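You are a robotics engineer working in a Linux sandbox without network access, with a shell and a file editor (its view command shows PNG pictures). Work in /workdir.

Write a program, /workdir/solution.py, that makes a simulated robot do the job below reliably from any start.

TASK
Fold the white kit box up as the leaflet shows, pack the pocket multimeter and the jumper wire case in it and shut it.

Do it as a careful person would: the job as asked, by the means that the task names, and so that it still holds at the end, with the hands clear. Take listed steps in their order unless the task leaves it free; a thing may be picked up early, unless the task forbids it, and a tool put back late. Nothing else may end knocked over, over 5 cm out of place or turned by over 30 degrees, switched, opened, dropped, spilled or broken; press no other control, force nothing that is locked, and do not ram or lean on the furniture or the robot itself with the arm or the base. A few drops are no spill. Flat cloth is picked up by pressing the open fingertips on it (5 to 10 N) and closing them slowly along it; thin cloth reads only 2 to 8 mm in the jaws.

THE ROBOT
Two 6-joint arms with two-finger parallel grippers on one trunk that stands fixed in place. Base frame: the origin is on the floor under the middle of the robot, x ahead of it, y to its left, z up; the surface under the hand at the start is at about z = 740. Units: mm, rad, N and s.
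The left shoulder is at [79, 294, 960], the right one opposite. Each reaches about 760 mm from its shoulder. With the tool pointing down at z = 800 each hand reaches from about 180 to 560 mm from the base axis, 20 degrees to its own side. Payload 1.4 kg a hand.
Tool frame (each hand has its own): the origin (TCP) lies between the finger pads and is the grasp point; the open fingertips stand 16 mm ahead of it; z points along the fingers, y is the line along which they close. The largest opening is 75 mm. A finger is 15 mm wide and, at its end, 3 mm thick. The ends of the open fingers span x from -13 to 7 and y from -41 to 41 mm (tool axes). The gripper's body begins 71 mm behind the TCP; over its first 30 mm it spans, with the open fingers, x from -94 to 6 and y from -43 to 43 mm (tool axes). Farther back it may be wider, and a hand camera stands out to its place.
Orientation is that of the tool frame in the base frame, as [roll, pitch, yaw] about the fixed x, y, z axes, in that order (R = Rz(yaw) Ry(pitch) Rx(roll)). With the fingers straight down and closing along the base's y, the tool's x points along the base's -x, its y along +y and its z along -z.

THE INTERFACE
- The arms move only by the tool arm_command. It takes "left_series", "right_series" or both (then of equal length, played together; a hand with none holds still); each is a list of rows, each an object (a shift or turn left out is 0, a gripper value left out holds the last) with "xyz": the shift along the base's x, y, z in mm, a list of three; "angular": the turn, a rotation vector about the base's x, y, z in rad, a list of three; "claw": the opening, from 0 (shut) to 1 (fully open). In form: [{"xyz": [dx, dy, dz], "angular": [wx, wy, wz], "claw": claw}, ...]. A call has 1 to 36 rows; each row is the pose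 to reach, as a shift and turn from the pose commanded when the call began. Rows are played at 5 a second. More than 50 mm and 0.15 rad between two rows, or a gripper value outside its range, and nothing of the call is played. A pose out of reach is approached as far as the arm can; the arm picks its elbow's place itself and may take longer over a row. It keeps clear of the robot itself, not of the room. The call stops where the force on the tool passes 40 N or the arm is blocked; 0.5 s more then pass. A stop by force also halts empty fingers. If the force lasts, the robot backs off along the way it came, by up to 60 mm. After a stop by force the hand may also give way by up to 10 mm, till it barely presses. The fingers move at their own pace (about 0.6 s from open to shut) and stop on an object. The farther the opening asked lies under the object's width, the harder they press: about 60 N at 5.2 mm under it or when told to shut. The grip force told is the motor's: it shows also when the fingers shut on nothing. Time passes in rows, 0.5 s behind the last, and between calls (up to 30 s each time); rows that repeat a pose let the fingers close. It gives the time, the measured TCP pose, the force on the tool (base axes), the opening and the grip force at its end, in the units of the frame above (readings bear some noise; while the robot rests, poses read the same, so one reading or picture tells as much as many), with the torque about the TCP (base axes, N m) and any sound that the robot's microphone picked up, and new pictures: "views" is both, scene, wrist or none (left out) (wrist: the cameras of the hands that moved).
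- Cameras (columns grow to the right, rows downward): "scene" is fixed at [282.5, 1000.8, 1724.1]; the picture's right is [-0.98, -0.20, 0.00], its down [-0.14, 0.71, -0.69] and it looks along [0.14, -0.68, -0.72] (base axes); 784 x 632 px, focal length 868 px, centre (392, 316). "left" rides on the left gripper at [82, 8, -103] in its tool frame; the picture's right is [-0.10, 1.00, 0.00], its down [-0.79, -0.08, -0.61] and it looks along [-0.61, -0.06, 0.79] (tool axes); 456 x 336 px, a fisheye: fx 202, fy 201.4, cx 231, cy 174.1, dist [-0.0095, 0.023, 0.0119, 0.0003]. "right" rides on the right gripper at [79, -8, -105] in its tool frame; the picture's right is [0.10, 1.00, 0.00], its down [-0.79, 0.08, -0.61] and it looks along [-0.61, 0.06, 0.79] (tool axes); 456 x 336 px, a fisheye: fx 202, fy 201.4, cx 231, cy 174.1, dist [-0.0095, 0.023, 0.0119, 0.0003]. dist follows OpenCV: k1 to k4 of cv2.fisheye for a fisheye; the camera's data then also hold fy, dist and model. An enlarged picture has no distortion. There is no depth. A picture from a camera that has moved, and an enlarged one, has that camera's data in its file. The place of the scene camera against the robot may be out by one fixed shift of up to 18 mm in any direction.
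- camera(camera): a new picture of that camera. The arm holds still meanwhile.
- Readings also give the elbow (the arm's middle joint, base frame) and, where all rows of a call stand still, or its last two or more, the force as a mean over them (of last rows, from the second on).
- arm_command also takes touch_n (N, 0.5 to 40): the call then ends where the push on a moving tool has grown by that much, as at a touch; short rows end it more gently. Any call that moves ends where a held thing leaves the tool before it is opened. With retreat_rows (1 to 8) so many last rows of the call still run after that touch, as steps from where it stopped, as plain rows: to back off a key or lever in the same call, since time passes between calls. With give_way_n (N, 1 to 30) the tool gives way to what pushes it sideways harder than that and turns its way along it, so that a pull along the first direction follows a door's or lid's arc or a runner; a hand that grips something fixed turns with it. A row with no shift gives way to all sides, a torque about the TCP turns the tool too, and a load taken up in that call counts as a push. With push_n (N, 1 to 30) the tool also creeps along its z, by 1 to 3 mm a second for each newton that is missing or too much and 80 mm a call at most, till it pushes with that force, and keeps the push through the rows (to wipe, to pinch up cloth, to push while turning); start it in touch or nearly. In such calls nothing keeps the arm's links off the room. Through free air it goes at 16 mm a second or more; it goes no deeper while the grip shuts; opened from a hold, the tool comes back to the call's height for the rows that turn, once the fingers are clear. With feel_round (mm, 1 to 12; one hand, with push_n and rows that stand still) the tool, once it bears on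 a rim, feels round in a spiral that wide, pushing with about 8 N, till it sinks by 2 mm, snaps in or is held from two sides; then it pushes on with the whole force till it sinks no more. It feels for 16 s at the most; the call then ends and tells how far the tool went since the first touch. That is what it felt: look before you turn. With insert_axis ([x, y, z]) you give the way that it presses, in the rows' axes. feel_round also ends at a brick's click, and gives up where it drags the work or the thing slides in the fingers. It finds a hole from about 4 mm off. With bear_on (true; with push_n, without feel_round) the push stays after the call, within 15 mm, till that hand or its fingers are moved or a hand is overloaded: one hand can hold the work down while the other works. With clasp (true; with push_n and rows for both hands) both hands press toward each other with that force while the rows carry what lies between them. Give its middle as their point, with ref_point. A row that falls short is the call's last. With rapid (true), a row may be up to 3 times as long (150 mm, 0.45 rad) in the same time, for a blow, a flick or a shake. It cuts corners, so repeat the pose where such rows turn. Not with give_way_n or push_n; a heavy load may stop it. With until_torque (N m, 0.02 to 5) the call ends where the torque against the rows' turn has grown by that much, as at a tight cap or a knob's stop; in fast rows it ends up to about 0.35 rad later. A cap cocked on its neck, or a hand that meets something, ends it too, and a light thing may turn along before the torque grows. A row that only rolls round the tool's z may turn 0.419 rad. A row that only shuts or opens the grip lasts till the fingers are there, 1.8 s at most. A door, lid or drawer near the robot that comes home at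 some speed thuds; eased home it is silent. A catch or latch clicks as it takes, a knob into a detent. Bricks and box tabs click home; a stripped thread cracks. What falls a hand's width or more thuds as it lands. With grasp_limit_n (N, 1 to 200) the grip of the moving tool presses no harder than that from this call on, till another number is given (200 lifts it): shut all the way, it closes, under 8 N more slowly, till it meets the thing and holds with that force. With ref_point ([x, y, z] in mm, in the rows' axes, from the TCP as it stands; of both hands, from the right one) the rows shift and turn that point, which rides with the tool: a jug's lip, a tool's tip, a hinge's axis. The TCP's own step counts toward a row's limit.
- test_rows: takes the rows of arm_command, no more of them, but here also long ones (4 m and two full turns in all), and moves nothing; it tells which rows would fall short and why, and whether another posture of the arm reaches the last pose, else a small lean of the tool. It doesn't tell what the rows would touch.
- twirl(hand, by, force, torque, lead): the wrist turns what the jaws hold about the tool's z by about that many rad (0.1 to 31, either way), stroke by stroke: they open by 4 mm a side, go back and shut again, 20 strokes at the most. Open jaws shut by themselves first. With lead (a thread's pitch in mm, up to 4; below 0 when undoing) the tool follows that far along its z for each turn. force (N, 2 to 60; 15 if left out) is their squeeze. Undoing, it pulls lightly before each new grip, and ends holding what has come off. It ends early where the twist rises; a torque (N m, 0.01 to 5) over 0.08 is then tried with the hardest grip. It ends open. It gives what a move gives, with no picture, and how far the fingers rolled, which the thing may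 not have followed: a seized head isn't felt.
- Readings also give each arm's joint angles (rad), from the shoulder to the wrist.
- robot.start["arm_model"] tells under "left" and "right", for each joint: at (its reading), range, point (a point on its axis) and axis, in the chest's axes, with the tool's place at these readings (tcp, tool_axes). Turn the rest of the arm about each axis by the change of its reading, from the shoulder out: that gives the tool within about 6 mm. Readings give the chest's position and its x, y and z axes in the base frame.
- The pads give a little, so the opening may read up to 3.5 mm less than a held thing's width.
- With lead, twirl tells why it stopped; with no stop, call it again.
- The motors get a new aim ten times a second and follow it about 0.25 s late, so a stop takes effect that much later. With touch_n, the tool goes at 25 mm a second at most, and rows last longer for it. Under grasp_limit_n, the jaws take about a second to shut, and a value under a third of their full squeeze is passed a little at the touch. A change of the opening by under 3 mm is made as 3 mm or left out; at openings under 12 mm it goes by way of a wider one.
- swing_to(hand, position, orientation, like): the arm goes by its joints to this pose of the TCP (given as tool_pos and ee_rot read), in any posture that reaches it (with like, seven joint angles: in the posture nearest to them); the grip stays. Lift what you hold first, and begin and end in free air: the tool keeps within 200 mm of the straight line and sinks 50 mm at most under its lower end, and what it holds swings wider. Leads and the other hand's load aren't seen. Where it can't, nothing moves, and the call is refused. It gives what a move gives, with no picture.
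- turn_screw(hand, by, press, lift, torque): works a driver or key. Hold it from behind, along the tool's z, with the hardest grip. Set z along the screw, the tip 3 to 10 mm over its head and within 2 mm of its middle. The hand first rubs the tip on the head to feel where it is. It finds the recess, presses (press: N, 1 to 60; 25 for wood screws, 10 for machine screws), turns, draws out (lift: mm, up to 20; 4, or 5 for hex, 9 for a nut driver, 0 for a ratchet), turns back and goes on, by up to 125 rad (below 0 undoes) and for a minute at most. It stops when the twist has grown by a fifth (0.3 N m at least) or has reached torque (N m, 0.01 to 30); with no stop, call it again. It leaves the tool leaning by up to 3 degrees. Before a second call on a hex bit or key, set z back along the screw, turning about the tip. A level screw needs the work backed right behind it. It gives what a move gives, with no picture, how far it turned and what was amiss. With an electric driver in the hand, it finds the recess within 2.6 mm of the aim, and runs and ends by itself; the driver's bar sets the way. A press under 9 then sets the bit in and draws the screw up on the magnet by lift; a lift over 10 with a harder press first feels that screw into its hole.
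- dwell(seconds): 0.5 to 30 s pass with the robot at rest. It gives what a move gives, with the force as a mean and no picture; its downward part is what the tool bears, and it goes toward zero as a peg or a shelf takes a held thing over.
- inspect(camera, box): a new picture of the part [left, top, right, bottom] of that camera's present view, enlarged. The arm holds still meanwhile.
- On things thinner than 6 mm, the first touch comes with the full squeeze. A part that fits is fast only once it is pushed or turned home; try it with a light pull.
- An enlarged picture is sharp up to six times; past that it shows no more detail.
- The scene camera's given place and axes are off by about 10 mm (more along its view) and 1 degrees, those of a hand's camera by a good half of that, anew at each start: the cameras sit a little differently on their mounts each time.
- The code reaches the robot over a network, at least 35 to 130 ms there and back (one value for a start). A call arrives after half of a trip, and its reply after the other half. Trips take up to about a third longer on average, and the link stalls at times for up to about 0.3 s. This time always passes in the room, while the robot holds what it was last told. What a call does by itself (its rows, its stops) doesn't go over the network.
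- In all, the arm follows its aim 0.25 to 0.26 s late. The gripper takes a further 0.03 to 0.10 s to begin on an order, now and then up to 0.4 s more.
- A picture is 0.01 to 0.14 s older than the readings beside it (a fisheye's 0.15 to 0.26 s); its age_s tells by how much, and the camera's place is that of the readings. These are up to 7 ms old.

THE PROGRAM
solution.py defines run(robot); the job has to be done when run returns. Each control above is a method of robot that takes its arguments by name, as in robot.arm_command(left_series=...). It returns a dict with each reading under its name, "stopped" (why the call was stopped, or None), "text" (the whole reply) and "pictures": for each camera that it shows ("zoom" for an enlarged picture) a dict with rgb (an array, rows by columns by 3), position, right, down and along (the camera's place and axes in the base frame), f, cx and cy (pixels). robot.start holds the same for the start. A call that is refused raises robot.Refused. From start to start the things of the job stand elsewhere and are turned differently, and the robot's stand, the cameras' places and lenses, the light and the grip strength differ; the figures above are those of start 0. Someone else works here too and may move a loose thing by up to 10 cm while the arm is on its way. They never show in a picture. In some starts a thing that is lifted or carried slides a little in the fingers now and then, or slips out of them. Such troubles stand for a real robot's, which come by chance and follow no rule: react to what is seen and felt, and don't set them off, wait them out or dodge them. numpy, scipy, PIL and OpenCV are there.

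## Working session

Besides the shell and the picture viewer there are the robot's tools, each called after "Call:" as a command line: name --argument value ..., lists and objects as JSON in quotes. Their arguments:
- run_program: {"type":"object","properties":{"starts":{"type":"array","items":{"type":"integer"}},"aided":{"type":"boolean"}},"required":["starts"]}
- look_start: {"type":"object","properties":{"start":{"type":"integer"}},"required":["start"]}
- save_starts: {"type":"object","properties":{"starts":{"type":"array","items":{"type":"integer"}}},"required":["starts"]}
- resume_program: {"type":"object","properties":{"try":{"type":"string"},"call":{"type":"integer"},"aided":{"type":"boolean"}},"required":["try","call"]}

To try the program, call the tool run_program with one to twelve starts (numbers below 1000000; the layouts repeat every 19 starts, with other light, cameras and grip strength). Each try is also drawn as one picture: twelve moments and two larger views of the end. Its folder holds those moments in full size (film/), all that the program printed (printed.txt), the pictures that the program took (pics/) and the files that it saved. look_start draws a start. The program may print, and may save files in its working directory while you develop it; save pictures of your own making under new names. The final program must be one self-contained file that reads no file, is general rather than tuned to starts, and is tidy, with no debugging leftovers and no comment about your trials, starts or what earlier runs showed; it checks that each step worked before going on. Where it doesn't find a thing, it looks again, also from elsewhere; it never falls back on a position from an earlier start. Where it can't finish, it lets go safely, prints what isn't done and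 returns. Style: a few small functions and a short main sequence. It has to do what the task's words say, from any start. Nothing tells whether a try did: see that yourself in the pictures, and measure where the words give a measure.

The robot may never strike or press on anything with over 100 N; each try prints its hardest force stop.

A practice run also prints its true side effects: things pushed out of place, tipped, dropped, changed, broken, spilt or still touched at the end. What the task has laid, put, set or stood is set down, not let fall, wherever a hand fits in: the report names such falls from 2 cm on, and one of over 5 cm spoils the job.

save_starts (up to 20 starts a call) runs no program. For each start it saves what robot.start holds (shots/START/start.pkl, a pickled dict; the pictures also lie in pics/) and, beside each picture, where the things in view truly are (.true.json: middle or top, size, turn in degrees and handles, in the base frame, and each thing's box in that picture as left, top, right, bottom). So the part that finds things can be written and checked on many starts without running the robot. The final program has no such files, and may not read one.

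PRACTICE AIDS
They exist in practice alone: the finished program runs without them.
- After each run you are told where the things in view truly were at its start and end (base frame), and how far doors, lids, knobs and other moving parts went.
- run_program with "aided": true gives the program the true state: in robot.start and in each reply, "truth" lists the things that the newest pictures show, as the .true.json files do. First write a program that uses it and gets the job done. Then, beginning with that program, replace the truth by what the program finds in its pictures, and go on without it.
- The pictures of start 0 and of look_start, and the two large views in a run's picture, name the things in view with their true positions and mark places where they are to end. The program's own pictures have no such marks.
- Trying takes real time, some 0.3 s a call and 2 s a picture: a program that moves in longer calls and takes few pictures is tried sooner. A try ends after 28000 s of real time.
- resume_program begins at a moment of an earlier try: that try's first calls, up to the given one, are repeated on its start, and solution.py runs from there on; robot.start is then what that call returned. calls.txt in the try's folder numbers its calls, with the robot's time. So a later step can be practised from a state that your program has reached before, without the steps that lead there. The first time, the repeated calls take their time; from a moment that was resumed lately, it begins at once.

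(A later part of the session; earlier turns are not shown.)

```bash
cd /workdir; grep -n "press r\|#.*lock_front\|click" runs/094_start52/log.txt | cut -c1-200 | tail -22; echo; grep -n "press r\|#.*lock_front\|click\|propped" runs/094_start40/log.txt | cut -c1-200 | tail -32
```

```text
142: [784.8] press r [-10.1 -79.4 38.7][-10.1 -79.4 38.7] e[ -5.9 -6.7 -14.3][-1.7 1.4 0.2] w0.0 F[ 1 2 29] t[0 0 0 0 0 0] | d0,0,0.2 lfe=90 fw=89 wt=72 iw=100
152: [807.9] press r [ -9.8 -70.1 39.4][ -9.8 -70.1 39.4] e[ -5.6 -6.4 -13.6][-2. 1.5 -0.1] w0.0 F[ 0 0 27] t[0 0 0 0 0 0] | d0,-0,0.3 lfe=90 fw=89 wt=70 iw=104
162:[835.5] #37 lock_front front wall 163/191s2 163/190s1 > fw=49 wt=50 iw=52 372,57,7.2 | d1,-2,0.2 fw=52 wt=42 iw=72
174: [889.5] press r [ -8.4 -70.8 43.6][ -8.4 -70.8 43.6] e[-4.4 -3.2 -9.4][-1.2 0.9 0.2] w0.0 F[ 0 0 26] t[0 0 0 0 0 0] | d2,1,0.2 wt=70 iw=106
184: [914.1] press r [-10. -73.6 42.5][-10. -73.6 42.5] e[ -5.9 -5.9 -10.4][-1.8 1. 0.1] w0.0 F[ 2 2 28] t[ 0 -1 1 0 0 0] | d1,0,0.3 wt=70 iw=105
194: [936.1] press r [-10.5 -76.7 42.6][-10.5 -76.7 42.6] e[ -6.5 -6. -10.4][-1.8 1.1 0.1] w0.0 F[ 0 0 26] t[ 0 -1 1 0 0 0] | d1,0,0.3 wt=70 iw=107
204: [960.8] press r [-11.7 -72.1 38.1][-11.7 -72.1 38.1] e[ -7.5 -6.4 -14.9][-2. 1.7 -0.2] w0.0 F[ 1 0 29] t[0 0 1 0 0 0] | d1,-0,0.3 wt=70 iw=106
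214: [984.3] press r [-11.1 -79.9 39.4][-11.1 -79.9 39.4] e[ -7. -7.2 -13.5][-1.9 1.2 0. ] w0.0 F[ 1 1 28] t[ 0 -1 1 0 0 0] | d1,-0,0.2 fw=89 wt=73 iw=99
224: [1007.6] press r [ -7.9 -68.1 40.2][ -7.9 -68.1 40.2] e[ -3.9 -4.4 -12.7][-1.9 0.8 0. ] w0.0 F[ 0 1 28] t[0 0 0 0 0 0] | d1,-0,0.3 wt=71 iw=103
234:[1036.1] #41 lock_front front wall 160/175s2 160/177s1 > 372,48,7.9 | d1,-2,0.3 fw=52 wt=42 iw=72
246: [1089.8] press r [ -8.7 -72.9 43.4][ -8.7 -72.9 43.4] e[-4.7 -5.3 -9.6][-1.4 1. -0. ] w0.0 F[ 0 0 25] t[0 0 0 0 0 0] | d2,0,0.3 wt=70 iw=105
256: [1112.8] press r [ -9.2 -72.2 42.6][ -9.2 -72.2 42.6] e[ -5.2 -4.6 -10.4][-1.7 0.9 0.1] w0.0 F[ 0 0 27] t[ 0 -1 0 0 0 0] | d2,0,0.2 wt=70 iw=106
266: [1137.6] press r [ -9.3 -75.9 42.5][ -9.3 -75.9 42.5] e[ -5.3 -5.3 -10.4][-1.6 1.1 -0. ] w0.0 F[ 0 0 27] t[0 0 0 0 0 0] | d1,0,0.3 wt=70 iw=107
276: [1160.9] press r [-11. -71.2 38.7][-11. -71.2 38.7] e[ -6.8 -5.5 -14.2][-2. 1.6 -0. ] w0.0 F[ 1 1 29] t[0 0 0 0 0 0] | d1,-0,0.3 wt=70 iw=105
286: [1186.4] press r [ -9.3 -78.7 41.4][ -9.3 -78.7 41.4] e[ -5.2 -6.1 -11.6][-1.5 1. -0. ] w0.0 F[ 1 2 28] t[ 0 -1 0 0 0 0] | d1,-0,0.3 wt=74 iw=96
296: [1211.9] press r [-10.9 -68.5 40.6][-10.9 -68.5 40.6] e[ -6.8 -4.8 -12.4][-2. 1.3 0.3] w0.0 F[ 0 0 27] t[0 0 0 0 0 0] | d1,-1,0.4 wt=72 iw=101
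306:[1239.9] #45 lock_front front wall 155/184s2 160/185s1 > 373,41,8.8 | d1,-2,0.2 fw=52 wt=43 iw=72
318: [1293.0] press r [ -9.1 -71.7 43.5][ -9.1 -71.7 43.5] e[-5.1 -4.2 -9.5][-1.3 1.1 0. ] w0.0 F[ 0 0 24] t[0 0 0 0 0 0] | d1,0,0.2 wt=70 iw=105
328: [1317.2] press r [-10.4 -72.7 42.9][-10.4 -72.7 42.9] e[ -6.3 -5. -10. ][-1.9 1.5 0.2] w0.0 F[ 1 0 26] t[0 0 0 0 0 0] | d1,0,0.2 wt=70 iw=105
338: [1340.6] press r [ -9.7 -75.8 42.8][ -9.7 -75.8 42.8] e[ -5.7 -5.2 -10.2][-1.3 1.1 0.1] w0.0 F[ 1 0 27] t[ 0 -1 1 0 0 0] | d1,0,0.2 wt=70 iw=108
345:TEXT heard: click, click
348:[1367.5] #49 lock_front front wall 130/146s1 131/146s0 > fw=89 wt=80 iw=99 372,39,9.2 | d2,0,0.1 

86: [673.5] propped l [ -6.2 -59.7 -1.5][ -3.5 -66.8 8.6] e[-4.6 4.4 -7.4][1.4 1. 0.6] w12.6 F[-1 6 23] t | d-2,-0,0.4 rfe=90
90: [692.6] press r [ -8.9 -73.5 42.6][ -8.9 -73.5 42.6] e[ -4.9 -5.8 -10.3][-1.9 0.9 0.1] w0.0 F[-1 0 25] t[0 0 0 0 0 0] | d-3,-0,0.4 ls=88 wt=72 iw=101
100: [719.2] press r [-10.2 -74.2 40.2][-10.2 -74.2 40.2] e[ -6.1 -6.4 -12.8][-2. 1.3 0.2] w0.0 F[-1 -1 27] t[0 0 0 0 0 0] | d-3,-1,0.4 ls=88 wt=72 iw=100
110: [746.0] press r [-10.6 -78. 41.3][-10.6 -78. 41.3] e[ -6.5 -7.5 -11.7][-1.5 1.2 0.1] w0.0 F[ 1 0 27] t[ 0 -1 1 0 0 0] | d-3,-2,0.4 ls=88 wt=71 iw=103
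120: [772.3] press r [-11.4 -72.5 37.1][-11.4 -72.5 37.1] e[ -7.2 -6.6 -15.8][-2.4 1.7 0.3] w0.0 F[ 1 1 29] t[0 0 0 0 0 0] | d-3,-3,0.4 ls=88 wt=72 iw=102
130: [798.7] press r [-10.2 -79. 38. ][-10.2 -79. 38. ] e[ -6. -6.3 -15. ][-1.6 1.5 0.2] w0.0 F[ 0 1 28] t[0 0 0 0 0 0] | d-3,-3,0.4 ls=88 wt=76 iw=94
140: [824.2] press r [-10.9 -71.3 38.6][-10.9 -71.3 38.6] e[ -6.7 -7.6 -14.4][-2. 1.4 0.1] w0.0 F[ 1 1 28] t[0 0 0 0 0 0] | d-3,-4,0.5 ls=88 wt=74 iw=97
150:[855.1] #33 lock_front front wall 171/184s2 174/186s1 > fw=51 wt=51 iw=55 382,52,-1.0 | d-2,-3,0.0 wt=44 iw=70
158: [898.5] propped l [ -7.6 -59.3 -1.7][ -4.8 -66.4 8.6] e[-5.8 4.8 -7.4][1.5 1.3 0.3] w12.8 F[-1 4 22] t | d-1,-1,0.4 rfe=90
162: [917.5] press r [ -7.6 -72.5 42.1][ -7.6 -72.5 42.1] e[ -3.7 -4.8 -10.8][-1.9 0.9 -0.2] w0.0 F[ 1 1 26] t[0 0 0 0 0 0] | d-2,0,0.3 ls=88 wt=72 iw=100
172: [943.8] press r [-10.2 -74.6 41.5][-10.2 -74.6 41.5] e[ -6.2 -6.8 -11.5][-1.9 0.9 0.3] w0.0 F[ 0 0 26] t[ 0 -1 0 0 0 0] | d-2,-1,0.3 ls=88 wt=73 iw=99
182: [971.5] press r [-10.3 -76.3 40.4][-10.3 -76.3 40.4] e[ -6.3 -5.6 -12.5][-1.7 1.2 -0.2] w0.0 F[ 0 0 26] t[0 0 0 0 0 0] | d-2,-2,0.3 ls=88 wt=71 iw=102
192: [997.2] press r [-11.5 -73.2 37.1][-11.5 -73.2 37.1] e[ -7.2 -7.3 -15.8][-2.7 1.9 0.3] w0.0 F[ 1 1 30] t[0 0 0 0 0 0] | d-2,-2,0.3 ls=88 wt=72 iw=100
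202: [1022.7] press r [-13.6 -78.8 37.2][-13.6 -78.8 37.2] e[ -9.4 -6. -15.8][-2. 1.7 0.4] w0.0 F[-2 0 28] t[ 0 0 0 -1 0 0] | d-2,-3,0.4 ls=88 wt=77 iw=92
212: [1049.8] press r [ -9.5 -70.8 38.4][ -9.5 -70.8 38.4] e[ -5.4 -6.9 -14.5][-2.4 1.3 -0. ] w0.0 F[ 0 1 26] t[0 0 0 0 0 0] | d-2,-4,0.3 ls=88 wt=74 iw=96
222:[1081.3] #37 lock_front front wall 181/191s2 181/193s1 > 383,41,-0.7 | d-2,-3,0.0 wt=45 iw=70
230: [1122.0] propped l [-51.4 -55.4 -2.1][-47.6 -65.7 5. ] e[-2.9 4.7 -7. ][1.7 0.4 0.2] w13.1 F[ 0 4 20] t | d-0,2,0.7 rfe=90 fw=90 wt=64 iw=116
235: [1145.9] press r [ 43.6 -76.6 42.8][ 43.6 -76.6 42.8] e[ 2.4 1.2 -9.9][-0. -0.2 0.3] w0.0 F[ 0 0 22] t[0 0 0 0 0 0] | d-3,-2,0.6 rfe=90 wt=86 iw=76
245: [1173.2] press r [ 41.2 -78.8 40.7][ 41.2 -78.8 40.7] e[ -0.1 -0.8 -12. ][-0.8 -0.2 0.2] w0.0 F[ 1 2 28] t[0 0 0 0 0 0] | d-4,-3,0.8 rfe=90 wt=83 iw=82
255: [1198.8] press r [ 42.8 -81.2 41.6][ 42.8 -81.2 41.6] e[ 1.6 -0.3 -11.1][-0.5 -0.3 0.4] w0.0 F[ 1 0 27] t[0 0 0 0 0 0] | d-4,-4,0.9 rfe=90 wt=78 iw=90
265: [1225.9] press r [ 40.7 -78.5 40.6][ 40.7 -78.5 40.6] e[ -0.8 -2.4 -12.1][-1. -0.3 0.2] w0.0 F[ 2 2 30] t[ 0 -1 1 -1 0 0] | d-4,-4,0.9 rfe=90 wt=80 iw=88
275: [1253.6] press r [ 40.8 -84.4 39.3][ 40.8 -84.4 39.3] e[ -0. -1.5 -13.5][-0.2 0.6 0. ] w0.0 F[-1 0 28] t[0 0 0 0 0 0] | d-4,-5,1.0 rfe=90 wt=88 iw=75
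285: [1281.3] press r [ 48.1 -61. -2.7][ 48.1 -61. -2.7] e[ 5.9 13.1 -55.2][-0.2 -2.6 2.3] w0.0 F[ 2 6 13] t[ 0 0 -1 1 0 0] | d-4,-5,1.1 rfe=90 wt=75 iw=90
296:[1313.6] #41 lock_front front wall 229/246s2 233/246s1 > 381,28,3.8 | d-2,-3,0.1 wt=50 iw=69
308: [1385.3] propped l [ -6.2 -62.3 -1.9][ -3.6 -69.2 8.3] e[-4.6 2. -7.8][0.9 0.7 0.3] w12.6 F[ 0 4 22] t | d-1,-2,0.2 rfe=90 wt=69 iw=111
312:TEXT heard: click, click
313: [1402.2] press r [ -9.8 -73.4 41.5][ -9.8 -73.4 41.5] e[ -5.8 -5.7 -11.4][-1.6 1.1 -0.1] w0.0 F[-1 -1 24] t[0 0 0 0 0 0] | d-3,-0,0.3 rfe=90 wt=84 iw=95
315:[1416.5] #47 lock_front front wall 149/160s1 148/160s0 > fw=89 wt=80 iw=99 382,48,-1.7 | d-2,-2,-0.1 rfe=90 wt=84 iw=95
```

```bash
cd /workdir; for s in 38 39 42 43 44 45 48 54 55; do echo "== $s"; awk '/plan press the wall home/{f=1} f{print} /lock_front/{if(f) exit}' runs/094_start$s/log.txt | grep "push\|press r\|heard\|seated" | sed 's/ e\[.*\] w/ w/; s/ t.*|/ |/' | cut -c1-160; done; sed -n 338,348p runs/094_start52/log.txt | sed 's/ e\[.*\] w/ w/; s/ t.*|/ |/' | cut -c1-160
```

```text
== 38
 [736.6] push l [-13.4 -63. -2.4][-10.8 -70. 7.7] w12.5 F[ 0 1 19] | d1,1,0.7 wt=56
 [744.0] press r [ -7.7 -73.6 42.8][ -7.7 -73.6 42.8] w0.0 F[-1 -1 25] | d1,1,0.6 wt=70 iw=107
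 [745.5] push l [-13.5 -62.1 -2.5][-10.2 -70.8 10.5] w16.0 F[ 0 1 18] | d1,1,0.6 wt=70 iw=107
 [747.1] push l [-13. -59.9 -2.5][ -8.8 -70.9 14. ] w20.3 F[ 0 2 20] | d1,1,0.7 wt=70 iw=108
 [748.6] push l [-12.2 -60.7 -2. ][ -9.1 -69. 10.3] w15.2 F[ 0 3 19] | d1,1,0.7 wt=70 iw=108
 [750.1] push l [-12.2 -59.2 -2.2][ -7.2 -72.1 17.2] w23.8 F[ 0 4 20] | d1,1,0.7 wt=70 iw=108
 [751.6] push l [-11.6 -60. -2. ][ -8.9 -66.9 8.4] w12.8 F[ 0 3 19] | d1,1,0.6 wt=70 iw=108
 [757.0] seated l [-11.6 -63.9 -1.9][ -9. -70.9 8.3] w12.6 F[ 0 2 19] | d1,1,0.6 wt=70 iw=108
TEXT heard: click, click
 [758.5] push l [-12.8 -62. -2.4][ -8.9 -72.4 13. ] w19.0 F[ 0 3 19] | d1,1,0.6 wt=82 iw=99
== 39
 [660.7] push l [-53.6 -63.2 -2.1][-53.5 -70.6 8. ] w12.5 F[ 0 1 19] | d-3,-0,-0.0 wt=56
 [668.2] press r [ -7.8 -72.7 44.6][ -7.8 -72.7 44.6] w0.0 F[ 1 0 25] | d-3,-0,-0.1 fw=90 wt=70 iw=108
 [669.5] push l [-53.7 -62.5 -2.2][-53.7 -71.7 10.6] w15.8 F[ 0 0 19] | d-3,-0,-0.1 wt=70 iw=108
TEXT heard: click, click
 [671.0] push l [-53.8 -61.1 -2.2][-53.7 -72.8 14.2] w20.1 F[-1 2 19] | d-3,-0,-0.0 fw=90 wt=82 iw=99
== 42
 [629.1] push l [-51.9 -64. -1.4][-52.1 -71.3 8.6] w12.4 F[ 1 2 19] | d1,-2,-0.3 wt=57
 [634.7] press r [-10.4 -73.7 44.1][-10.4 -73.7 44.1] w0.0 F[ 0 1 25] | d1,-2,-0.3 wt=70 iw=109
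TEXT heard: click, click
 [636.0] push l [-52.2 -63.2 -2. ][-52.3 -72.3 10.5] w15.4 F[ 0 1 18] | d1,-2,-0.3 wt=80 iw=100
== 43
 [677.7] push l [-10.7 -62.8 -2. ][ -8. -69.7 8.1] w12.4 F[ 1 2 19] | d-1,-3,0.4 ls=89 wt=54
 [685.0] press r [ -9.6 -74.3 42.4][ -9.6 -74.3 42.4] w0.0 F[-1 1 23] | d-1,-3,0.4 ls=89 wt=70 iw=104
 [686.4] push l [-10.4 -62.4 -2.2][ -7.3 -70.7 10. ] w15.1 F[ 0 2 19] | d-1,-3,0.4 ls=89 wt=70 iw=105
 [687.8] push l [-10.6 -60.9 -2.4][ -6.4 -72. 14.1] w20.4 F[ 2 2 18] | d-1,-3,0.4 ls=89 wt=70 iw=107
 [689.3] push l [-10. -61.2 -2. ][ -6.8 -69.5 10.1] w15.0 F[ 0 2 19] | d-1,-3,0.4 ls=89 wt=70 iw=107
 [690.7] push l [-10.2 -60.1 -2.3][ -5.4 -72.6 16.6] w23.2 F[ 0 3 19] | d-1,-3,0.4 ls=89 wt=70 iw=108
 [692.1] push l [-10.1 -60.5 -2. ][ -7.4 -67.6 8.5] w13.0 F[ 1 3 18] | d-1,-3,0.4 ls=89 wt=70 iw=108
 [697.8] seated l [-11.5 -63.9 -2.1][ -8.7 -71.1 8.3] w13.0 F[-1 4 22] | d-1,-3,0.4 ls=89 wt=70 iw=108
 [699.3] push l [-10.8 -64.4 -1.6][ -7. -74.3 13. ] w18.1 F[ 0 3 22] | d-1,-3,0.3 ls=89 wt=75 iw=105
TEXT heard: click, click
 [700.5] push l [-10.3 -64.6 -1.5][ -7.6 -71.7 8.8] w12.8 F[-1 3 21] | d-1,-3,0.3 ls=89 wt=82 iw=97
== 44
 [705.0] push l [-52.6 -62.9 -3.1][-52.6 -70.1 6.7] w12.2 F[ 1 0 18] | d5,1,0.3 fw=90
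 [710.3] press r [ -8.9 -73.5 42.3][ -8.9 -73.5 42.3] w0.0 F[ 0 0 24] | d5,1,0.3 fw=90 wt=69 iw=109
 [711.9] push l [-52.7 -62.6 -3.3][-52.7 -71.6 9.1] w15.3 F[ 1 1 18] | d5,1,0.3 fw=90 wt=71 iw=110
 [713.1] push l [-52.6 -60.2 -3.2][-52.7 -71.8 12.9] w19.8 F[ 0 2 18] | d5,1,0.3 fw=90 wt=75 iw=105
TEXT heard: click, click
 [714.3] push l [-52.6 -60.6 -3. ][-52.6 -69.1 8.5] w14.3 F[ 1 1 18] | d5,1,0.3 fw=90 wt=83 iw=96
== 45
 [686.2] push l [ -9.2 -64.1 -0.6][ -6.7 -70.9 9.3] w12.3 F[-1 3 21] | d-3,-1,0.2 
 [691.9] press r [ -9. -72.2 43.6][ -9. -72.2 43.6] w0.0 F[-1 0 25] | d-3,-1,0.2 wt=70 iw=109
 [693.5] push l [-10. -63.6 -1.2][ -6.8 -71.9 11.3] w15.4 F[ 0 3 20] | d-3,-1,0.2 wt=70 iw=110
 [695.0] push l [ -9.5 -62.8 -1. ][ -5.7 -72.7 13.8] w18.2 F[ 0 4 20] | d-3,-1,0.2 wt=70 iw=110
 [696.4] push l [ -8.7 -63.4 -0.6][ -5.7 -71. 10.7] w14.0 F[-1 4 21] | d-3,-1,0.2 wt=70 iw=109
 [698.0] push l [ -8.8 -60.3 -0.7][ -3.8 -72.9 18.8] w23.8 F[ 0 4 21] | d-3,-1,0.2 wt=71 iw=109
 [699.5] push l [ -8. -60.7 -0.5][ -5.3 -67.6 9.8] w12.6 F[-1 5 21] | d-3,-1,0.2 wt=72 iw=107
TEXT heard: click, click
 [705.0] seated l [ -9.5 -64.6 -1. ][ -6.9 -71.6 9.2] w12.6 F[-2 3 22] | d-3,-1,0.2 ls=92 wt=84 iw=96
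== 48
 [754.9] push l [ -7.5 -60.7 -2.7][ -7.4 -70. 6.2] w12.8 F[ 0 2 19] | d9,1,0.4 ls=88 rfe=90 wt=58
 [760.4] press r [ -9.4 -71.9 41.6][ -9.4 -71.9 41.6] w0.0 F[ 0 2 24] | d9,1,0.4 ls=88 fw=90 wt=70 iw=109
 [761.7] push l [ -7.2 -61.1 -2.7][ -7.1 -71.9 7.8] w15.0 F[ 0 2 20] | d9,1,0.4 ls=88 fw=90 wt=71 iw=109
TEXT heard: click, click
 [763.2] push l [ -7.4 -57.5 -2.9][ -7.2 -72. 11.6] w20.5 F[ 0 4 21] | d9,1,0.4 ls=89 fw=90 wt=80 iw=100
== 54
 [687.1] push l [-53.5 -63.9 -0.9][-53.5 -71.2 9.1] w12.4 F[ 0 0 20] | d4,-1,-0.3 fw=90
 [692.6] press r [ -9. -73. 43.7][ -9. -73. 43.7] w0.0 F[ 0 1 24] | d4,-1,-0.3 fw=90 wt=70 iw=109
 [693.9] push l [-53.5 -62.8 -1. ][-53.6 -71.9 11.6] w15.6 F[ 0 0 18] | d4,-1,-0.3 fw=90 wt=70 iw=109
TEXT heard: click, click
 [695.4] push l [-53.4 -61.8 -1.2][-53.5 -72.9 14.5] w19.2 F[-1 1 18] | d4,-1,-0.3 fw=90 wt=81 iw=100
== 55
 [686.8] push l [ -9.1 -66.5 -1.1][ -9.1 -73.6 8.7] w12.2 F[ 1 0 19] | d10,-1,0.5 rs=88 ls=88 rfe=90 wt=57
 [693.2] press r [ -8.7 -72.5 43.9][ -8.7 -72.5 43.9] w0.0 F[ 0 2 24] | d10,-1,0.5 rs=88 ls=88 rfe=90 wt=70 iw=108
 [694.4] push l [ -9.2 -65. -1.1][ -9.2 -74.5 12.3] w16.4 F[ 0 0 19] | d10,-1,0.5 rs=88 ls=88 rfe=90 wt=70 iw=108
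 [695.9] push l [ -9.4 -63.4 -1.5][ -9.4 -75.2 15.2] w20.4 F[ 0 1 19] | d10,-1,0.5 rs=88 ls=88 rfe=90 wt=70 iw=108
 [697.1] push l [ -9.2 -63.8 -1.2][ -9.1 -72.4 10.8] w14.8 F[ 0 1 19] | d10,-1,0.5 rs=88 ls=88 rfe=90 wt=70 iw=108
 [698.5] push l [ -9. -62. -1.5][ -8.8 -75.6 17.8] w23.6 F[ 1 3 20] | d10,-1,0.5 rs=88 ls=88 rfe=90 wt=70 iw=109
 [700.0] push l [ -8.6 -63. -1.1][ -8.5 -70.1 8.8] w12.2 F[ 0 2 20] | d10,-1,0.5 rs=88 ls=88 rfe=90 wt=70 iw=109
 [704.8] seated l [ -9.3 -66.4 -1.5][ -9.4 -73.4 8.2] w12.0 F[ 1 0 20] | d10,-1,0.5 rs=88 ls=88 rfe=90 wt=70 iw=109
 [706.2] push l [ -9.9 -65.2 -1.3][ -9.8 -76. 13.6] w18.4 F[ 0 0 20] | d10,-1,0.5 rs=88 ls=88 rfe=90 wt=74 iw=106
TEXT heard: click, click
 [707.7] push l [-10. -65.5 -1.3][-10. -73.1 9.2] w13.0 F[ 1 1 18] | d10,-1,0.6 rs=89 ls=89 rfe=90 wt=82 iw=97
 [1340.6] press r [ -9.7 -75.8 42.8][ -9.7 -75.8 42.8] w0.0 F[ 1 0 27] | d1,0,0.2 wt=70 iw=108
 [1341.8] push l [-56.4 -59.9 -3.5][-56.4 -71.2 12.2] w19.4 F[ 1 0 17] | d1,0,0.2 wt=70 iw=108
 [1343.0] push l [-56.1 -60.2 -3.3][-56.1 -71.8 13. ] w20.0 F[ 0 2 18] | d1,0,0.2 wt=70 iw=108
 [1344.4] push l [-56.2 -61. -3. ][-56.1 -69.6 8.8] w14.6 F[ 1 0 18] | d1,0,0.2 wt=70 iw=108
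 [1345.8] push l [-56.5 -59.2 -3.3][-56.4 -73. 16.1] w23.8 F[-1 2 20] | d1,0,0.2 wt=70 iw=109
 [1347.2] push l [-56.4 -59.8 -2.9][-56.3 -67.1 7.1] w12.4 F[ 0 1 18] | d1,0,0.2 wt=70 iw=109
 [1352.4] seated l [-53.3 -62.2 -3.2][-53.3 -69.4 6.6] w12.2 F[-1 0 19] | d1,0,0.2 wt=70 iw=108
TEXT heard: click, click
 [1353.8] push l [-54. -61.2 -3.7][-53.9 -72.2 11.3] w18.6 F[ 0 0 19] | d1,0,0.3 wt=81 iw=99
 plan look z[-0.04,0.26,-0.97]x[0.15,-0.95,-0.26] 25.0 strain
[1367.5] #49 lock_front front wall 130/146s1 131/146s0 > fw=89 wt=80 iw=99 372,39,9.2 | d2,0,0.1 
```

```bash
cd /workdir; grep -n "PANELS = " -B12 -A40 src/a_geometry.py | cut -c1-170; grep -n "lock_front" -B3 runs/094_start52/log.txt | grep -v "push\|press" | cut -c1-220 | head -20; grep -n "fold_ear\|bend " runs/094_start52/log.txt | cut -c1-220 | head
```

```text
215-    parent: str
216-    axis: tuple
217-    pivot: tuple
218-    outline: list
219-
220-
221-SIDE_WALL = [(96.6, -78.2), (143.5, -78.2), (143.5, 78.2), (96.6, 78.2)]
222-FRONT_EAR = [(98.8, -78.2), (98.8, -137.1), (131.0, -137.1), (141.4, -116.5), (141.4, -78.2)]
223-BACK_EAR = [(99.5, 78.2), (141.5, 78.2), (141.5, 112.7), (131.2, 132.4), (99.5, 132.4)]
224-WING = [(91.8, 134.8), (98.3, 136), (106.7, 141.2), (113.6, 149), (122.4, 163.3), (129.9, 178.5), (129.9, 259.9),
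225-        (91.8, 275.3)]
226-SLOT = [(34.7, -76.8), (70.9, -76.8), (70.9, -72.5), (34.7, -72.5)]
227:PANELS = {
228-    'base': Panel(None, None, None, symmetric([(96.6, -81.6), (96.6, 81.6)])),
229-    'right side': Panel('base', -Y, (96.6, 0), SIDE_WALL),
230-    'left side': Panel('base', Y, (-96.6, 0), mirrored(SIDE_WALL)),
231-    'right front ear': Panel('right side', -X, (96.6, -78.2), FRONT_EAR),
232-    'left front ear': Panel('left side', -X, (-96.6, -78.2), mirrored(FRONT_EAR)),
233-    'right back ear': Panel('right side', X, (96.6, 78.2), BACK_EAR),
234-    'left back ear': Panel('left side', X, (-96.6, 78.2), mirrored(BACK_EAR)),
235-    'front wall': Panel('base', -X, (0, -81.6), symmetric([(97, -128.5), (97, -81.6)])),
236-    'wall top': Panel('front wall', -X, (0, -128.5), symmetric([(93, -135.3), (93, -128.5)])),
237-    'inner wall': Panel('wall top', -X, (0, -135.3), symmetric(
238-        [(35.5, -179), (37, -182), (69, -182), (70.5, -179), (89.7, -179), (92.8, -135.3)])),
239-    'back wall': Panel('base', X, (0, 81.6), symmetric([(96.4, 81.6), (96.4, 128.7)])),
240-    'lid': Panel('back wall', X, (0, 128.7), symmetric([(92.5, 128.7), (92.5, 281.7)])),
241-    'right lid wing': Panel('lid', -Y, (91.8, 281.7), WING),
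242-    'left lid wing': Panel('lid', Y, (-91.8, 281.7), mirrored(WING)),
243-    'lid flap': Panel('lid', X, (0, 281.7), symmetric([(86.5, 281.7), (75, 320)])),
244-}
245-
246-
247-class Box:
248-    """Where the box lies and how far each crease is folded, in degrees."""
249-
250-    def __init__(self, frame, angles=None):
251-        self.frame = frame
252-        self.angles = {**dict.fromkeys(list(PANELS)[1:], 0.0), **(angles or {})}
253-        self.frames = {'base': frame}
254-        for name, angle in self.angles.items():
255-            panel = PANELS[name]
256-            self.frames[name] = self.frames[panel.parent] @ turn(panel.axis, angle, np.r_[panel.pivot, CARD / 2])
257-
258-    def folded(self, angles):
259-        return Box(self.frame, {**self.angles, **angles})
260-
261-    def crease(self, name):
262-        """A crease's frame: x runs out along the unfolded panel, y is the way it folds, z is its axis."""
263-        panel = PANELS[name]
264-        return self.frames[panel.parent] @ pose(np.array([cross(Z, panel.axis), Z, panel.axis]).T,
265-                                                (*panel.pivot, CARD / 2))
266-
267-    def blocks(self, moving=()):
161- plan look z[-0.03,0.26,-0.97]x[0.11,-0.96,-0.26] 25.0 strain
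162:[835.5] #37 lock_front front wall 163/191s2 163/190s1 > fw=49 wt=50 iw=52 372,57,7.2 | d1,-2,0.2 fw=52 wt=42 iw=72
--
233- plan look z[-0.03,0.26,-0.97]x[0.12,-0.96,-0.26] 25.0 strain
234:[1036.1] #41 lock_front front wall 160/175s2 160/177s1 > 372,48,7.9 | d1,-2,0.3 fw=52 wt=42 iw=72
--
305- plan look z[-0.04,0.26,-0.97]x[0.14,-0.96,-0.26] 25.0 strain
306:[1239.9] #45 lock_front front wall 155/184s2 160/185s1 > 373,41,8.8 | d1,-2,0.2 fw=52 wt=43 iw=72
--
345-TEXT heard: click, click
347- plan look z[-0.04,0.26,-0.97]x[0.15,-0.95,-0.26] 25.0 strain
348:[1367.5] #49 lock_front front wall 130/146s1 131/146s0 > fw=89 wt=80 iw=99 372,39,9.2 | d2,0,0.1 
17: plan bend the right side left -40 0 -1 20.4 strain
24:[189.8] #13 bend right side 113/122s4 113/122s1 > rs=94 rfe=-40 rbe=-39 312,159,22.3 | d3,1,0.2 
59: plan bend the left side left -40 0 1 12.9 stand
66:[425.0] #26 bend left side 180/189s1 179/189s1 > ls=89 lfe=-14 lbe=-15 372,60,6.4 | d2,3,0.2 
72:[478.5] #28 fold_ear right front ear 147/177s2 148/177s1 > rfe=89 371,62,6.5 | d2,1,0.1 
77:[521.5] #30 fold_ear left front ear 146/161s1 147/161s1 > lfe=89 372,60,6.2 | d2,3,0.4 rfe=87
354:[1424.0] #51 fold_ear left back ear 181/183s1 182/183s0 > lbe=88 373,36,9.1 | d1,3,0.0 
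360:[1476.1] #53 fold_ear right back ear 135/137s1 136/137s0 > rbe=88 372,35,9.0 | d2,4,0.2 
376: plan bend the right lid wing left 50 0 1 13.1 leaflet
382:[1639.2] #58 bend right lid wing 138/141s4 140/141s1 > rlw=66 369,63,3.1 | d1,2,0.1 rlw=95
```

```bash
cd /workdir; cat dev/wopt.py | cut -c1-220; cat dev/wsim.py | cut -c1-220 | head -70; cat dev/ed.py; cat dev/wingsum.py | cut -c1-250
```

```text
exec(open("/workdir/dev/wfit.py").read().rsplit("if __name__",1)[0])
post=np.load('dev/wpost.npy'); g=np.random.default_rng(2)
TH=np.clip(post[g.integers(len(post),size=300)]+g.normal(size=(300,10))*[6,.08,.4,.6,.1,0,0,0,.1,.03]-[0,0,0,0,0,1.5,0,1.5,0,0],LO-[0,0,0,0,0,9,9,9,0,0],HI)
def new(x):
    def path(at):
        r1,r2,r3,h1,h2,h3,v1,v2,l1,l2=x
        m=lambda a:85/26.2*ray(a+90)
        return [at(125,26.2,123,15,m(125)),at(141,r1,l1,15,m(141)-h1*X-v1*Y),at(153,r2,l2,22,m(153)-h2*X-v2*Y),at(165,r3,92,22,m(165)-h3*X-11*Y)]
    return path
def score(path,show=False):
    s=0
    for w in W:
        o=simulate(w,path,ensemble(TH,1,w,sd=3),sub=24)
        ok=o['th']>165; s+=(~ok).mean()+1.0*o['lost'].mean()+.004*np.mean(np.maximum(np.abs(o['r'][ok]-26)-6,0))
        if show: print('   ',w[0],report(o),'r',np.percentile(o['r'][ok],(5,50,95)))
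    return s
if __name__=='__main__':
    for k,p in OLD.items(): print(k,round(score(p,True),3))
    x=np.array([26,24,20,1.5,1.2,0,2.5,6,112,101.]); sd=np.array([2,3,3,.8,.8,.8,1.5,2,5,4]); 
    for it in range(9):
        C=x+sd*g.normal(size=(36,10)); C[:,:3]=np.clip(C[:,:3],10,33); C[:,6:8]=np.clip(C[:,6:8],0,11); C[:,8]=np.clip(C[:,8],100,123); C[:,9]=np.clip(C[:,9],92,108)
        s=np.array([score(new(c)) for c in C]); e=C[np.argsort(s)[:9]]; x=e.mean(0); sd=.6*sd+.45*e.std(0)
        print(it,round(np.sort(s)[4],3),x,flush=True)
    score(new(x),True)
# quasi-static model of pressing a wing over with a soft arm
exec(open('/workdir/dev/fake.py').read())
rig=layout(15); rig.belief.reset(PLACE_PART,(382,55,-2),1)
def rows_of(arm,last,steps,pace):
    out=[]; command=arm.command_for(last)
    for step in steps:
        count=int(max(stride(last.pose,step.pose,pace),stride(command,arm.command_for(step),pace)))+1
        out+=[last.toward(step,(i+1)/count) for i in range(count)]
        last=step; command=arm.command_for(step)
    return out
def maker(name):
    depth,alongs,hands,moment,*_=EDGES[name]
    hand='left'; g=Grasp(hand,alongs[1],0,-1); crease=rig.box.crease(name)
    def at(angle,r,lean,width,f):
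        return g.step(crease,r*ray(angle)+CARD/2*ray(angle-90),lean,width,-1,crease[:3,:3]@np.asarray(f,float))
    return at,crease,rig.arms[hand]
def simulate(name,path,P,pace=10,sub=30,trace=False):
    at,crease,arm=maker(name); n=len(P['M']); depth=EDGES[name].depth
    first=path(at)
    pre=[first[0]._replace(pose=s.pose,force=s.force) for s in (at(105,26,105,15,85/26*ray(195)),)]
    rows=rows_of(arm,pre[0],first[:1],20); npre=len(rows)+3; rows=pre+rows+rows[-1:]*3+rows_of(arm,first[0],first[1:],pace); rows+=rows[-1:]*6
    inv=inverse(crease); D=[]
    for s in rows:
        q=joints_for('left',s.pose); T,axes,pts=chain('left',q); tip=apply(T,s.at)
        D.append((q,arm.strain(s)[0],(np.cross(axes,tip-pts)@crease[:3,:3])[:,:2],apply(inv,tip)[:2]))
    q=np.tile(D[0][0],(n,1)); peak=np.zeros(n); lost=np.zeros(n,bool); anchor=None; K=JOINT_STIFFNESS; out={}
    for k in range(1,len(rows)):
        for j in range(sub):
            qn,give,J,tip=(a+(b-a)*(j+1)/sub for a,b in zip(D[k-1],D[k]))
            read=tip+(q-qn)@J; p=read+P['off']
            if k>1 or j: p=p+P['flex'][:,None]*F
            r=np.hypot(*p.T); th=np.degrees(np.arctan2(p[:,1],p[:,0])+np.arcsin(np.clip(1.5/np.maximum(r,2),0,1)))%360
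            th=np.where(th>270,th-360,th)
            if anchor is None: anchor=r.copy()
            lost|=r>depth+np.where(th>160,3,1)
            peak=np.where(lost,peak,np.maximum(peak,np.minimum(th,172)))
            top=np.maximum(peak,P['pre'])
            M=P['M']*(1+P['hard']*(top-125)/125)*np.clip((np.minimum(th,172)-.53*top)/(.47*top),0,1)
            N=(M/np.maximum(r,5)+2*np.maximum(np.radians(th-172)*r,0))*~lost
            lim=np.where(k<npre,9,P['mu']*N); anchor=r+np.clip(anchor-r,-lim/2,lim/2); Tn=2*(anchor-r)
            c,s_=np.cos(np.radians(th)),np.sin(np.radians(th))
            Fn=np.c_[N*s_+Tn*c,-N*c+Tn*s_]; Fn[:,1]+=2*np.maximum(1.5-p[:,1],0)
            F=Fn if k==1 and j==0 else F+.08*(Fn-F)
            tau=K*(qn+give-q)+Fn@J.T
            q=q+0.03*(tau-np.clip(tau,-P['f'],P['f']))/K
        if k==npre: out['in']=(read-tip,th.copy())
        if trace: print(k,np.round(tip,1),np.round(read[0],1),round(th[0]),round(r[0]),np.round(Fn[0],1))
    out.update(e=read-tip,th=np.where(lost,0,th),r=r,lost=lost,peak=peak,read=read)
    return out
def samples(n,M=85,mu=.5,f=1,hard=1,bias=1.5,flex=.5,pre=0,sd=2,seed=0):
    g=np.random.default_rng(seed)
    return dict(M=M*np.exp(.05*g.normal(size=n)),mu=np.full(n,mu),hard=hard,pre=pre,flex=np.full(n,flex),
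        f=f*np.array([500,500,500,100,100,100])*np.exp(.25*g.normal(size=(n,6))),off=np.array([bias,0])+sd*g.normal(size=(n,2)))
def old(force,lead,slide,lean91):
    def path(at):
        def pressing(angle,lean,width,push):
            total=85/26.2*ray(angle+90)-push*(ray(90-.3*force) if lean91 else Y)-lead*X*(125<angle<160)
            return at(angle,26.2-slide*(angle-125)/40,lean,width,total)
        return [pressing(125,123,15,0),pressing(141,112,15,force/4),pressing(153,101,22,force*.6),pressing(165,92,22,force)]
    return path
OLD={'091':old(13,0,0,1),'093':old(13,2.4,0,0),'094':old(11,0,9,1)}
def report(o):
    ok=o['th']>160; A=~ok&~o['lost']
    return f"ok{ok.mean():.2f} A{A.mean():.2f} B{o['lost'].mean():.2f} e_ok{np.median(o['e'][ok],0) if ok.any() else ''} in{np.median(o['in'][0],0)} {np.median(o['in'][1]):.0f}"
if __name__=='__main__':
    for kw in eval(sys.argv[1]):
        print(kw)
        for k,p in OLD.items(): print('  ',k,*[report(simulate(w,p,samples(100,**kw))) for w in ('right lid wing','left lid wing')],sep=' | ')
def sub(f,a,b,n=1):
    f={'A':'src/a_geometry.py','B':'src/b_motion.py','V':'src/c_vision.py','D':'src/d_folding.py','P':'src/e_packing.py','J':'src/f_job.py'}.get(f,f)
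    s=open(f).read(); assert s.count(a)==n,(f,a,s.count(a)); open(f,'w').write(s.replace(a,b))
def cut(f,a,b,new):
    f={'A':'src/a_geometry.py','B':'src/b_motion.py','V':'src/c_vision.py','D':'src/d_folding.py','P':'src/e_packing.py','J':'src/f_job.py'}.get(f,f)
    s=open(f).read(); i=s.index(a); j=s.index(b,i) if b else len(s); open(f,'w').write(s[:i]+new+s[j:])
A,B,V,D,P,J='ABVDPJ'
import sys,glob,re
for run in sys.argv[1:]:
    for d in sorted(glob.glob(f'/workdir/runs/{run}_start*'),key=lambda s:int(s.split('start')[1])):
        out=[];w=None
        for l in open(d+'/log.txt'):
            m=re.search(r'plan bend the (r|l)\w+ lid wing',l)
            if m: w=m[1]; cur=w+':'
            if not w: continue
            k=w+'lw='
            g=re.search(k+r'(-?\d+)',l.split('|')[-1]) if '|' in l else None
            if l.startswith(' look'): g=re.search(k+r'(-?\d+)',l); cur+=(g[1] if g else '')+'>'
            e=re.search(r" e\[ *(\S+) +(\S+) +([-.0-9]+) *\]",l)
            if '] in l' in l: cur+=f"in{float(e[1]):.0f}"
            if '] peak' in l: cur+=f" pk{g and g[1]}(e{float(e[1]):.0f},{float(e[3]):.0f})"
            if re.match(r'\[.*bend \w+ lid wing',l):
                g=re.search(k+r'(-?\d+)',l.split('|')[0]); out.append(cur+' >'+(g[1] if g else '=')); w=None
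        print(d[-11:],' ; '.join(out)[:330])
```

```bash
cd /workdir; grep -n "#\|Trying\|plan fold the\|plan bend" runs/094_start55/log.txt | cut -c1-200 | head -24; echo; grep -n "#\|Trying\|plan bend\|peak\|pinched" runs/094_start41/log.txt | cut -c1-220 | head -24; echo;  grep -n "#\|Trying\|plan fold\|peak" runs/094_start45/log.txt | cut -c1-220 | head -20
```

```text
7:[50.7] #10 survey 205/242s1 205/242s0 134/136s2 164/196s2 109/145s1 112/175s1 126/128s2 149/190s1 172/200s1 77/78s1 137/141s1 > 323,139,8.7 | d8,2,0.3 
16: plan bend the right side left 0 0 -1 25.0 strain
23:[198.6] #13 bend right side 83/91s1 82/89s1 > rs=88 rfe=-15 rbe=-13 320,139,8.6 | d9,3,0.4 
34:[243.0] #17 aside jumper wire case  > 320,139,8.6 | d8,3,0.4 
38:[268.2] #19 carried 151/169s3 154/169s1 > rs=83 rfe=-12 377,55,0.6 | d8,4,0.3 
47: plan bend the left side left 0 0 1 20.4 stand
54:[409.4] #22 bend left side 149/166s2 150/166s1 > ls=88 lfe=-8 lbe=-8 374,57,0.6 | d8,2,0.2 
55: plan fold the right front ear right -27.0 75.0 1 0 135 23.1 joints
60:[460.4] #24 fold_ear right front ear 151/165s2 150/166s1 > rfe=80 372,58,0.9 | d10,1,-0.1 
61:plan fold the right front ear right -27.0 90.0 1 0 150 -33.7 joints
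62:PRINT Trying again, as no room to fold the right front ear.
64:[468.9] #25 fold_ear right front ear 193/205s1 193/204s1 > 371,59,0.8 | d11,1,-0.0 rfe=77
65:plan fold the right front ear right -27.0 90.0 1 0 150 -34.0 joints
66:PRINT Trying again, as no room to fold the right front ear.
68:[476.0] #26 fold_ear right front ear 218/226s1 218/226s0 > 371,58,0.7 | d10,1,0.1 rfe=77
69: plan fold the left front ear right 27.0 -90.0 1 40 150 25.0 strain
74:[522.1] #28 fold_ear left front ear 170/182s1 171/182s1 > rfe=78 lfe=89 373,56,0.5 | d8,3,0.2 
88:[642.4] #31 raise_front front wall 239/255s3 236/255s1 > fw=39 wt=27 iw=3 372,58,0.7 | d9,2,0.2 fw=43 wt=2 iw=23
111:[721.1] #35 lock_front front wall 131/147s2 130/147s1 > rs=89 rfe=83 fw=89 wt=80 iw=99 372,59,0.8 | d9,2,0.1 rfe=90
112: plan fold the left back ear left -27.0 98.0 -1 20 150 20.8 stand
117:[776.4] #37 fold_ear left back ear 165/174s1 167/173s1 > lbe=88 373,56,0.5 | d8,4,0.3 rfe=90
118: plan fold the right back ear left 27.0 -90.0 -1 0 150 22.4 strain
123:[837.1] #39 fold_ear right back ear 176/183s1 180/183s1 > rbe=87 373,58,0.7 | d7,3,0.2 rfe=90
133: plan bend the right lid wing left 80 0 -1 18.7 leaflet

7:[49.2] #10 survey 212/229s1 219/229s0 263/271s1 215/228s1 92/95s1 210/221s2 144/151s2 152/196s1 206/225s2 126/132s1 155/164s1 > 499,266,-14.7 | d-1,1,0.1 
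17: plan bend the left side left 40 35 -1 9.1 joints
20: [175.3]  pinched l [-97.4 36.9 36.1][-95.5 36.9 36.4] e[ 3. -2.9 1. ][-0.7 -0.4 -0.8] w1.9 F[-3 1 0] t 
22: [191.4] peak l [-83.6 34.8 7.8][-61.1 34.7 5.4] e[-16.2 -4.9 -11.7][-1.3 4. -0.3] w22.7 F[-2 0 19] t | d1,3,-0.9 ls=135
24:[202.1] #13 bend left side 117/122s3 117/122s1 > ls=80 506,265,-15.8 | d-3,1,0.2 
35:[252.2] #17 aside jumper wire case  > 506,265,-15.8 | d-3,1,0.2 
46:[282.7] #21 aside pocket multimeter  > 506,265,-15.8 | d-3,1,0.2 
50:[311.6] #23 carried 90/96s1 91/96s1 > 383,58,-1.1 | d-2,0,0.1 
51: plan bend the left side left 0 0 1 20.2 joints
54: [339.4]  pinched l [-96.1 6.7 31.5][-98.6 6.8 31.2] e[ 2. 0.2 -2.1][ 0.1 -0.3 -0.1] w2.6 F[-2 0 -1] t 
56: [355.5] peak l [-46.9 6.6 12.3][-68.6 6.5 13.6] e[-2.2 0.2 -5.4][-0.5 1.3 0.3] w21.8 F[-2 0 17] t | d-1,1,-0.0 ls=149 lfe=-30 lbe=-30
58:[361.3] #25 bend left side 79/83s1 80/83s1 > ls=90 lfe=-15 lbe=-15 383,59,-1.1 | d-1,-1,0.1 
67: plan bend the right side left -40 15 -1 22.7 strain
70: [482.1]  pinched l [95.4 39.8 27.9][93.5 39.8 28.1] e[-4.7 -0.1 -5.4][-0.3 1.1 -0.3] w1.9 F[ 0 1 -1] t 
72: [499.6] peak l [56.5 43.4 4.6][34.1 43.5 4.4] e[ -9.3 3.1 -13.9][ 1.4 1.7 -0.2] w22.4 F[ 4 -2 17] t | d-5,-2,0.3 rs=160 ls=88 rfe=-75 lfe=-12 rbe=-75
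74:[506.2] #28 bend right side 96/111s5 96/111s1 > rs=95 rfe=-41 rbe=-40 382,58,-0.5 | d-2,1,0.0 ls=88 lfe=-12
78: [552.1] peak r [ 71.6 -39.5 27. ][ 69.7 -40.6 26.8] e[-1.1 -0.8 -4. ][-1.7 -0.6 1. ] w2.2 F[0 3 0] t | d-4,-1,-0.7 ls=88 rfe=148 lfe=-12
80:[562.7] #30 fold_ear right front ear 79/90s1 80/90s1 > rfe=89 379,57,-0.6 | d-1,2,-0.4 ls=88 lfe=-12
83: [592.5] peak r [-79.3 -48.1 32. ][-77.6 -49.1 32. ] e[1.6 1.4 0.9][-0.1 -1. -1.1] w1.9 F[ 1 2 -1] t | d0,1,-0.6 lfe=150
85:[605.5] #32 fold_ear left front ear 94/101s1 97/101s1 > lfe=88 379,56,-1.0 | d-1,2,-0.0 
96: [707.7]  pinched r [ -7.4 -130.6 38.6][ -7.5 -133.2 38.3] e[-0.8 -0.3 1.8][0.5 0.5 0. ] w2.6 F[-1 -4 0] t 
97: [718.1] peak r [ -7.3 -76.2 83.1][ -7.3 -78.8 83.6] e[-0.7 0.1 -3.7][-0.5 0.4 0.2] w2.6 F[-2 -4 -2] t | d-1,3,0.1 z743.0 fw=81 wt=3 iw=17
99:[729.1] #35 raise_front front wall 98/122s2 99/122s1 > fw=43 wt=12 iw=15 378,60,-0.9 | d-0,-0,-0.1 wt=2 iw=22
113:[789.2] #39 lock_front front wall 96/98s0 95/98s0 > fw=89 wt=80 iw=99 379,60,-0.9 | d-0,-1,-0.0 wt=84 iw=95

7:[50.8] #10 survey 151/154s3 152/154s0 104/108s2 119/123s2 93/130s1 113/174s1 126/126s1 124/181s1 152/159s2 62/64s1 130/136s1 > 278,148,8.1 | d-1,2,0.1 
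21: [195.5] peak l [62. 10.6 14. ][39.6 10.6 13.4] e[-4.2 3.8 -4.7][ 0.9 0.7 -0. ] w22.4 F[ 3 1 18] t | d-6,0,0.9 rs=149 rfe=-30 rbe=-31
23:[201.5] #13 bend right side 80/85s2 80/85s1 > rs=89 rfe=-14 rbe=-13 269,148,8.4 | d-1,0,0.1 
27:[235.5] #15 carried 165/179s2 167/179s1 > 380,58,-2.6 | d-3,2,0.2 
42: [380.0] peak l [-38.9 44.5 10.5][-62.3 44.4 10.9] e[ 4.3 -1.9 -7.6][-0.7 -0.9 0.1] w23.5 F[-2 -1 18] t | d-1,2,0.2 ls=160 lfe=-76 lbe=-76
44:[385.8] #18 bend left side 165/181s5 165/181s1 > ls=95 lfe=-42 lbe=-42 383,58,-3.1 | d-2,1,0.3 
45: plan fold the right front ear right -27.0 90.0 1 0 150 24.4 joints
48: [428.2] peak r [ 74.7 -34.6 31.5][ 72.9 -35.6 31.6] e[-1.6 3.7 0.1][0.2 0.1 0.6] w2.0 F[ 1 1 -1] t | d-5,-0,-0.1 rfe=149
50:[438.9] #20 fold_ear right front ear 163/180s1 162/180s1 > rfe=88 383,59,-2.8 | d-2,0,-0.1 
51: plan fold the left front ear right 27.0 -68.0 1 55 90 7.1 right front ear
53: [466.5] peak r [-61.3 -79.3 35.6][-61.3 -81.3 35.6] e[-0.7 -2. -2.3][-0.7 -0.1 -0.3] w2.0 F[-2 -1 -1] t | d-2,-2,1.2 ls=92 lfe=88
55:[479.3] #22 fold_ear left front ear 165/180s2 161/180s1 > lfe=53 383,57,-1.7 | d-1,0,-0.2 rfe=87 lfe=50
56: plan fold the left front ear right 27.0 -90.0 1 0 150 25.0 strain
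58: [505.7] peak r [-78.3 -49.3 30.3][-76.6 -50.3 30.2] e[ 1. 0.4 -0.9][-0.6 -0.6 -0.9] w2.0 F[0 1 0] t | d-2,-0,0.1 rfe=87 lfe=149
60:[518.9] #24 fold_ear left front ear 172/195s1 174/195s1 > lfe=88 384,56,-1.9 | d-2,1,-0.0 rfe=87
72: [632.1] peak r [ -8.1 -76.6 82.9][ -8.1 -78.8 83.3] e[-1.5 -0.2 -3.9][-0.2 0.3 0.1] w2.2 F[-1 -5 -2] t | d-3,1,0.0 z744.0 fw=81 wt=2 iw=16
74:[643.4] #27 raise_front front wall 238/253s2 236/251s1 > fw=42 wt=22 iw=4 384,60,-1.7 | d-2,-2,-0.2 fw=45 wt=2 iw=22
94:[719.2] #31 lock_front front wall 132/146s1 130/145s0 > rs=89 fw=90 wt=80 iw=99 385,58,-1.4 | d-3,-1,-0.2 wt=83 iw=96
95: plan fold the left back ear left -27.0 98.0 -1 55 150 21.0 strain
98: [758.3] peak l [-75.4 49. 30.3][-76.8 48.2 30.4] e[ 2.8 -1.4 0.3][-0.1 -0.6 0.5] w1.7 F[ 0 -1 0] t | d-1,1,-0.3 lbe=149 wt=83
```

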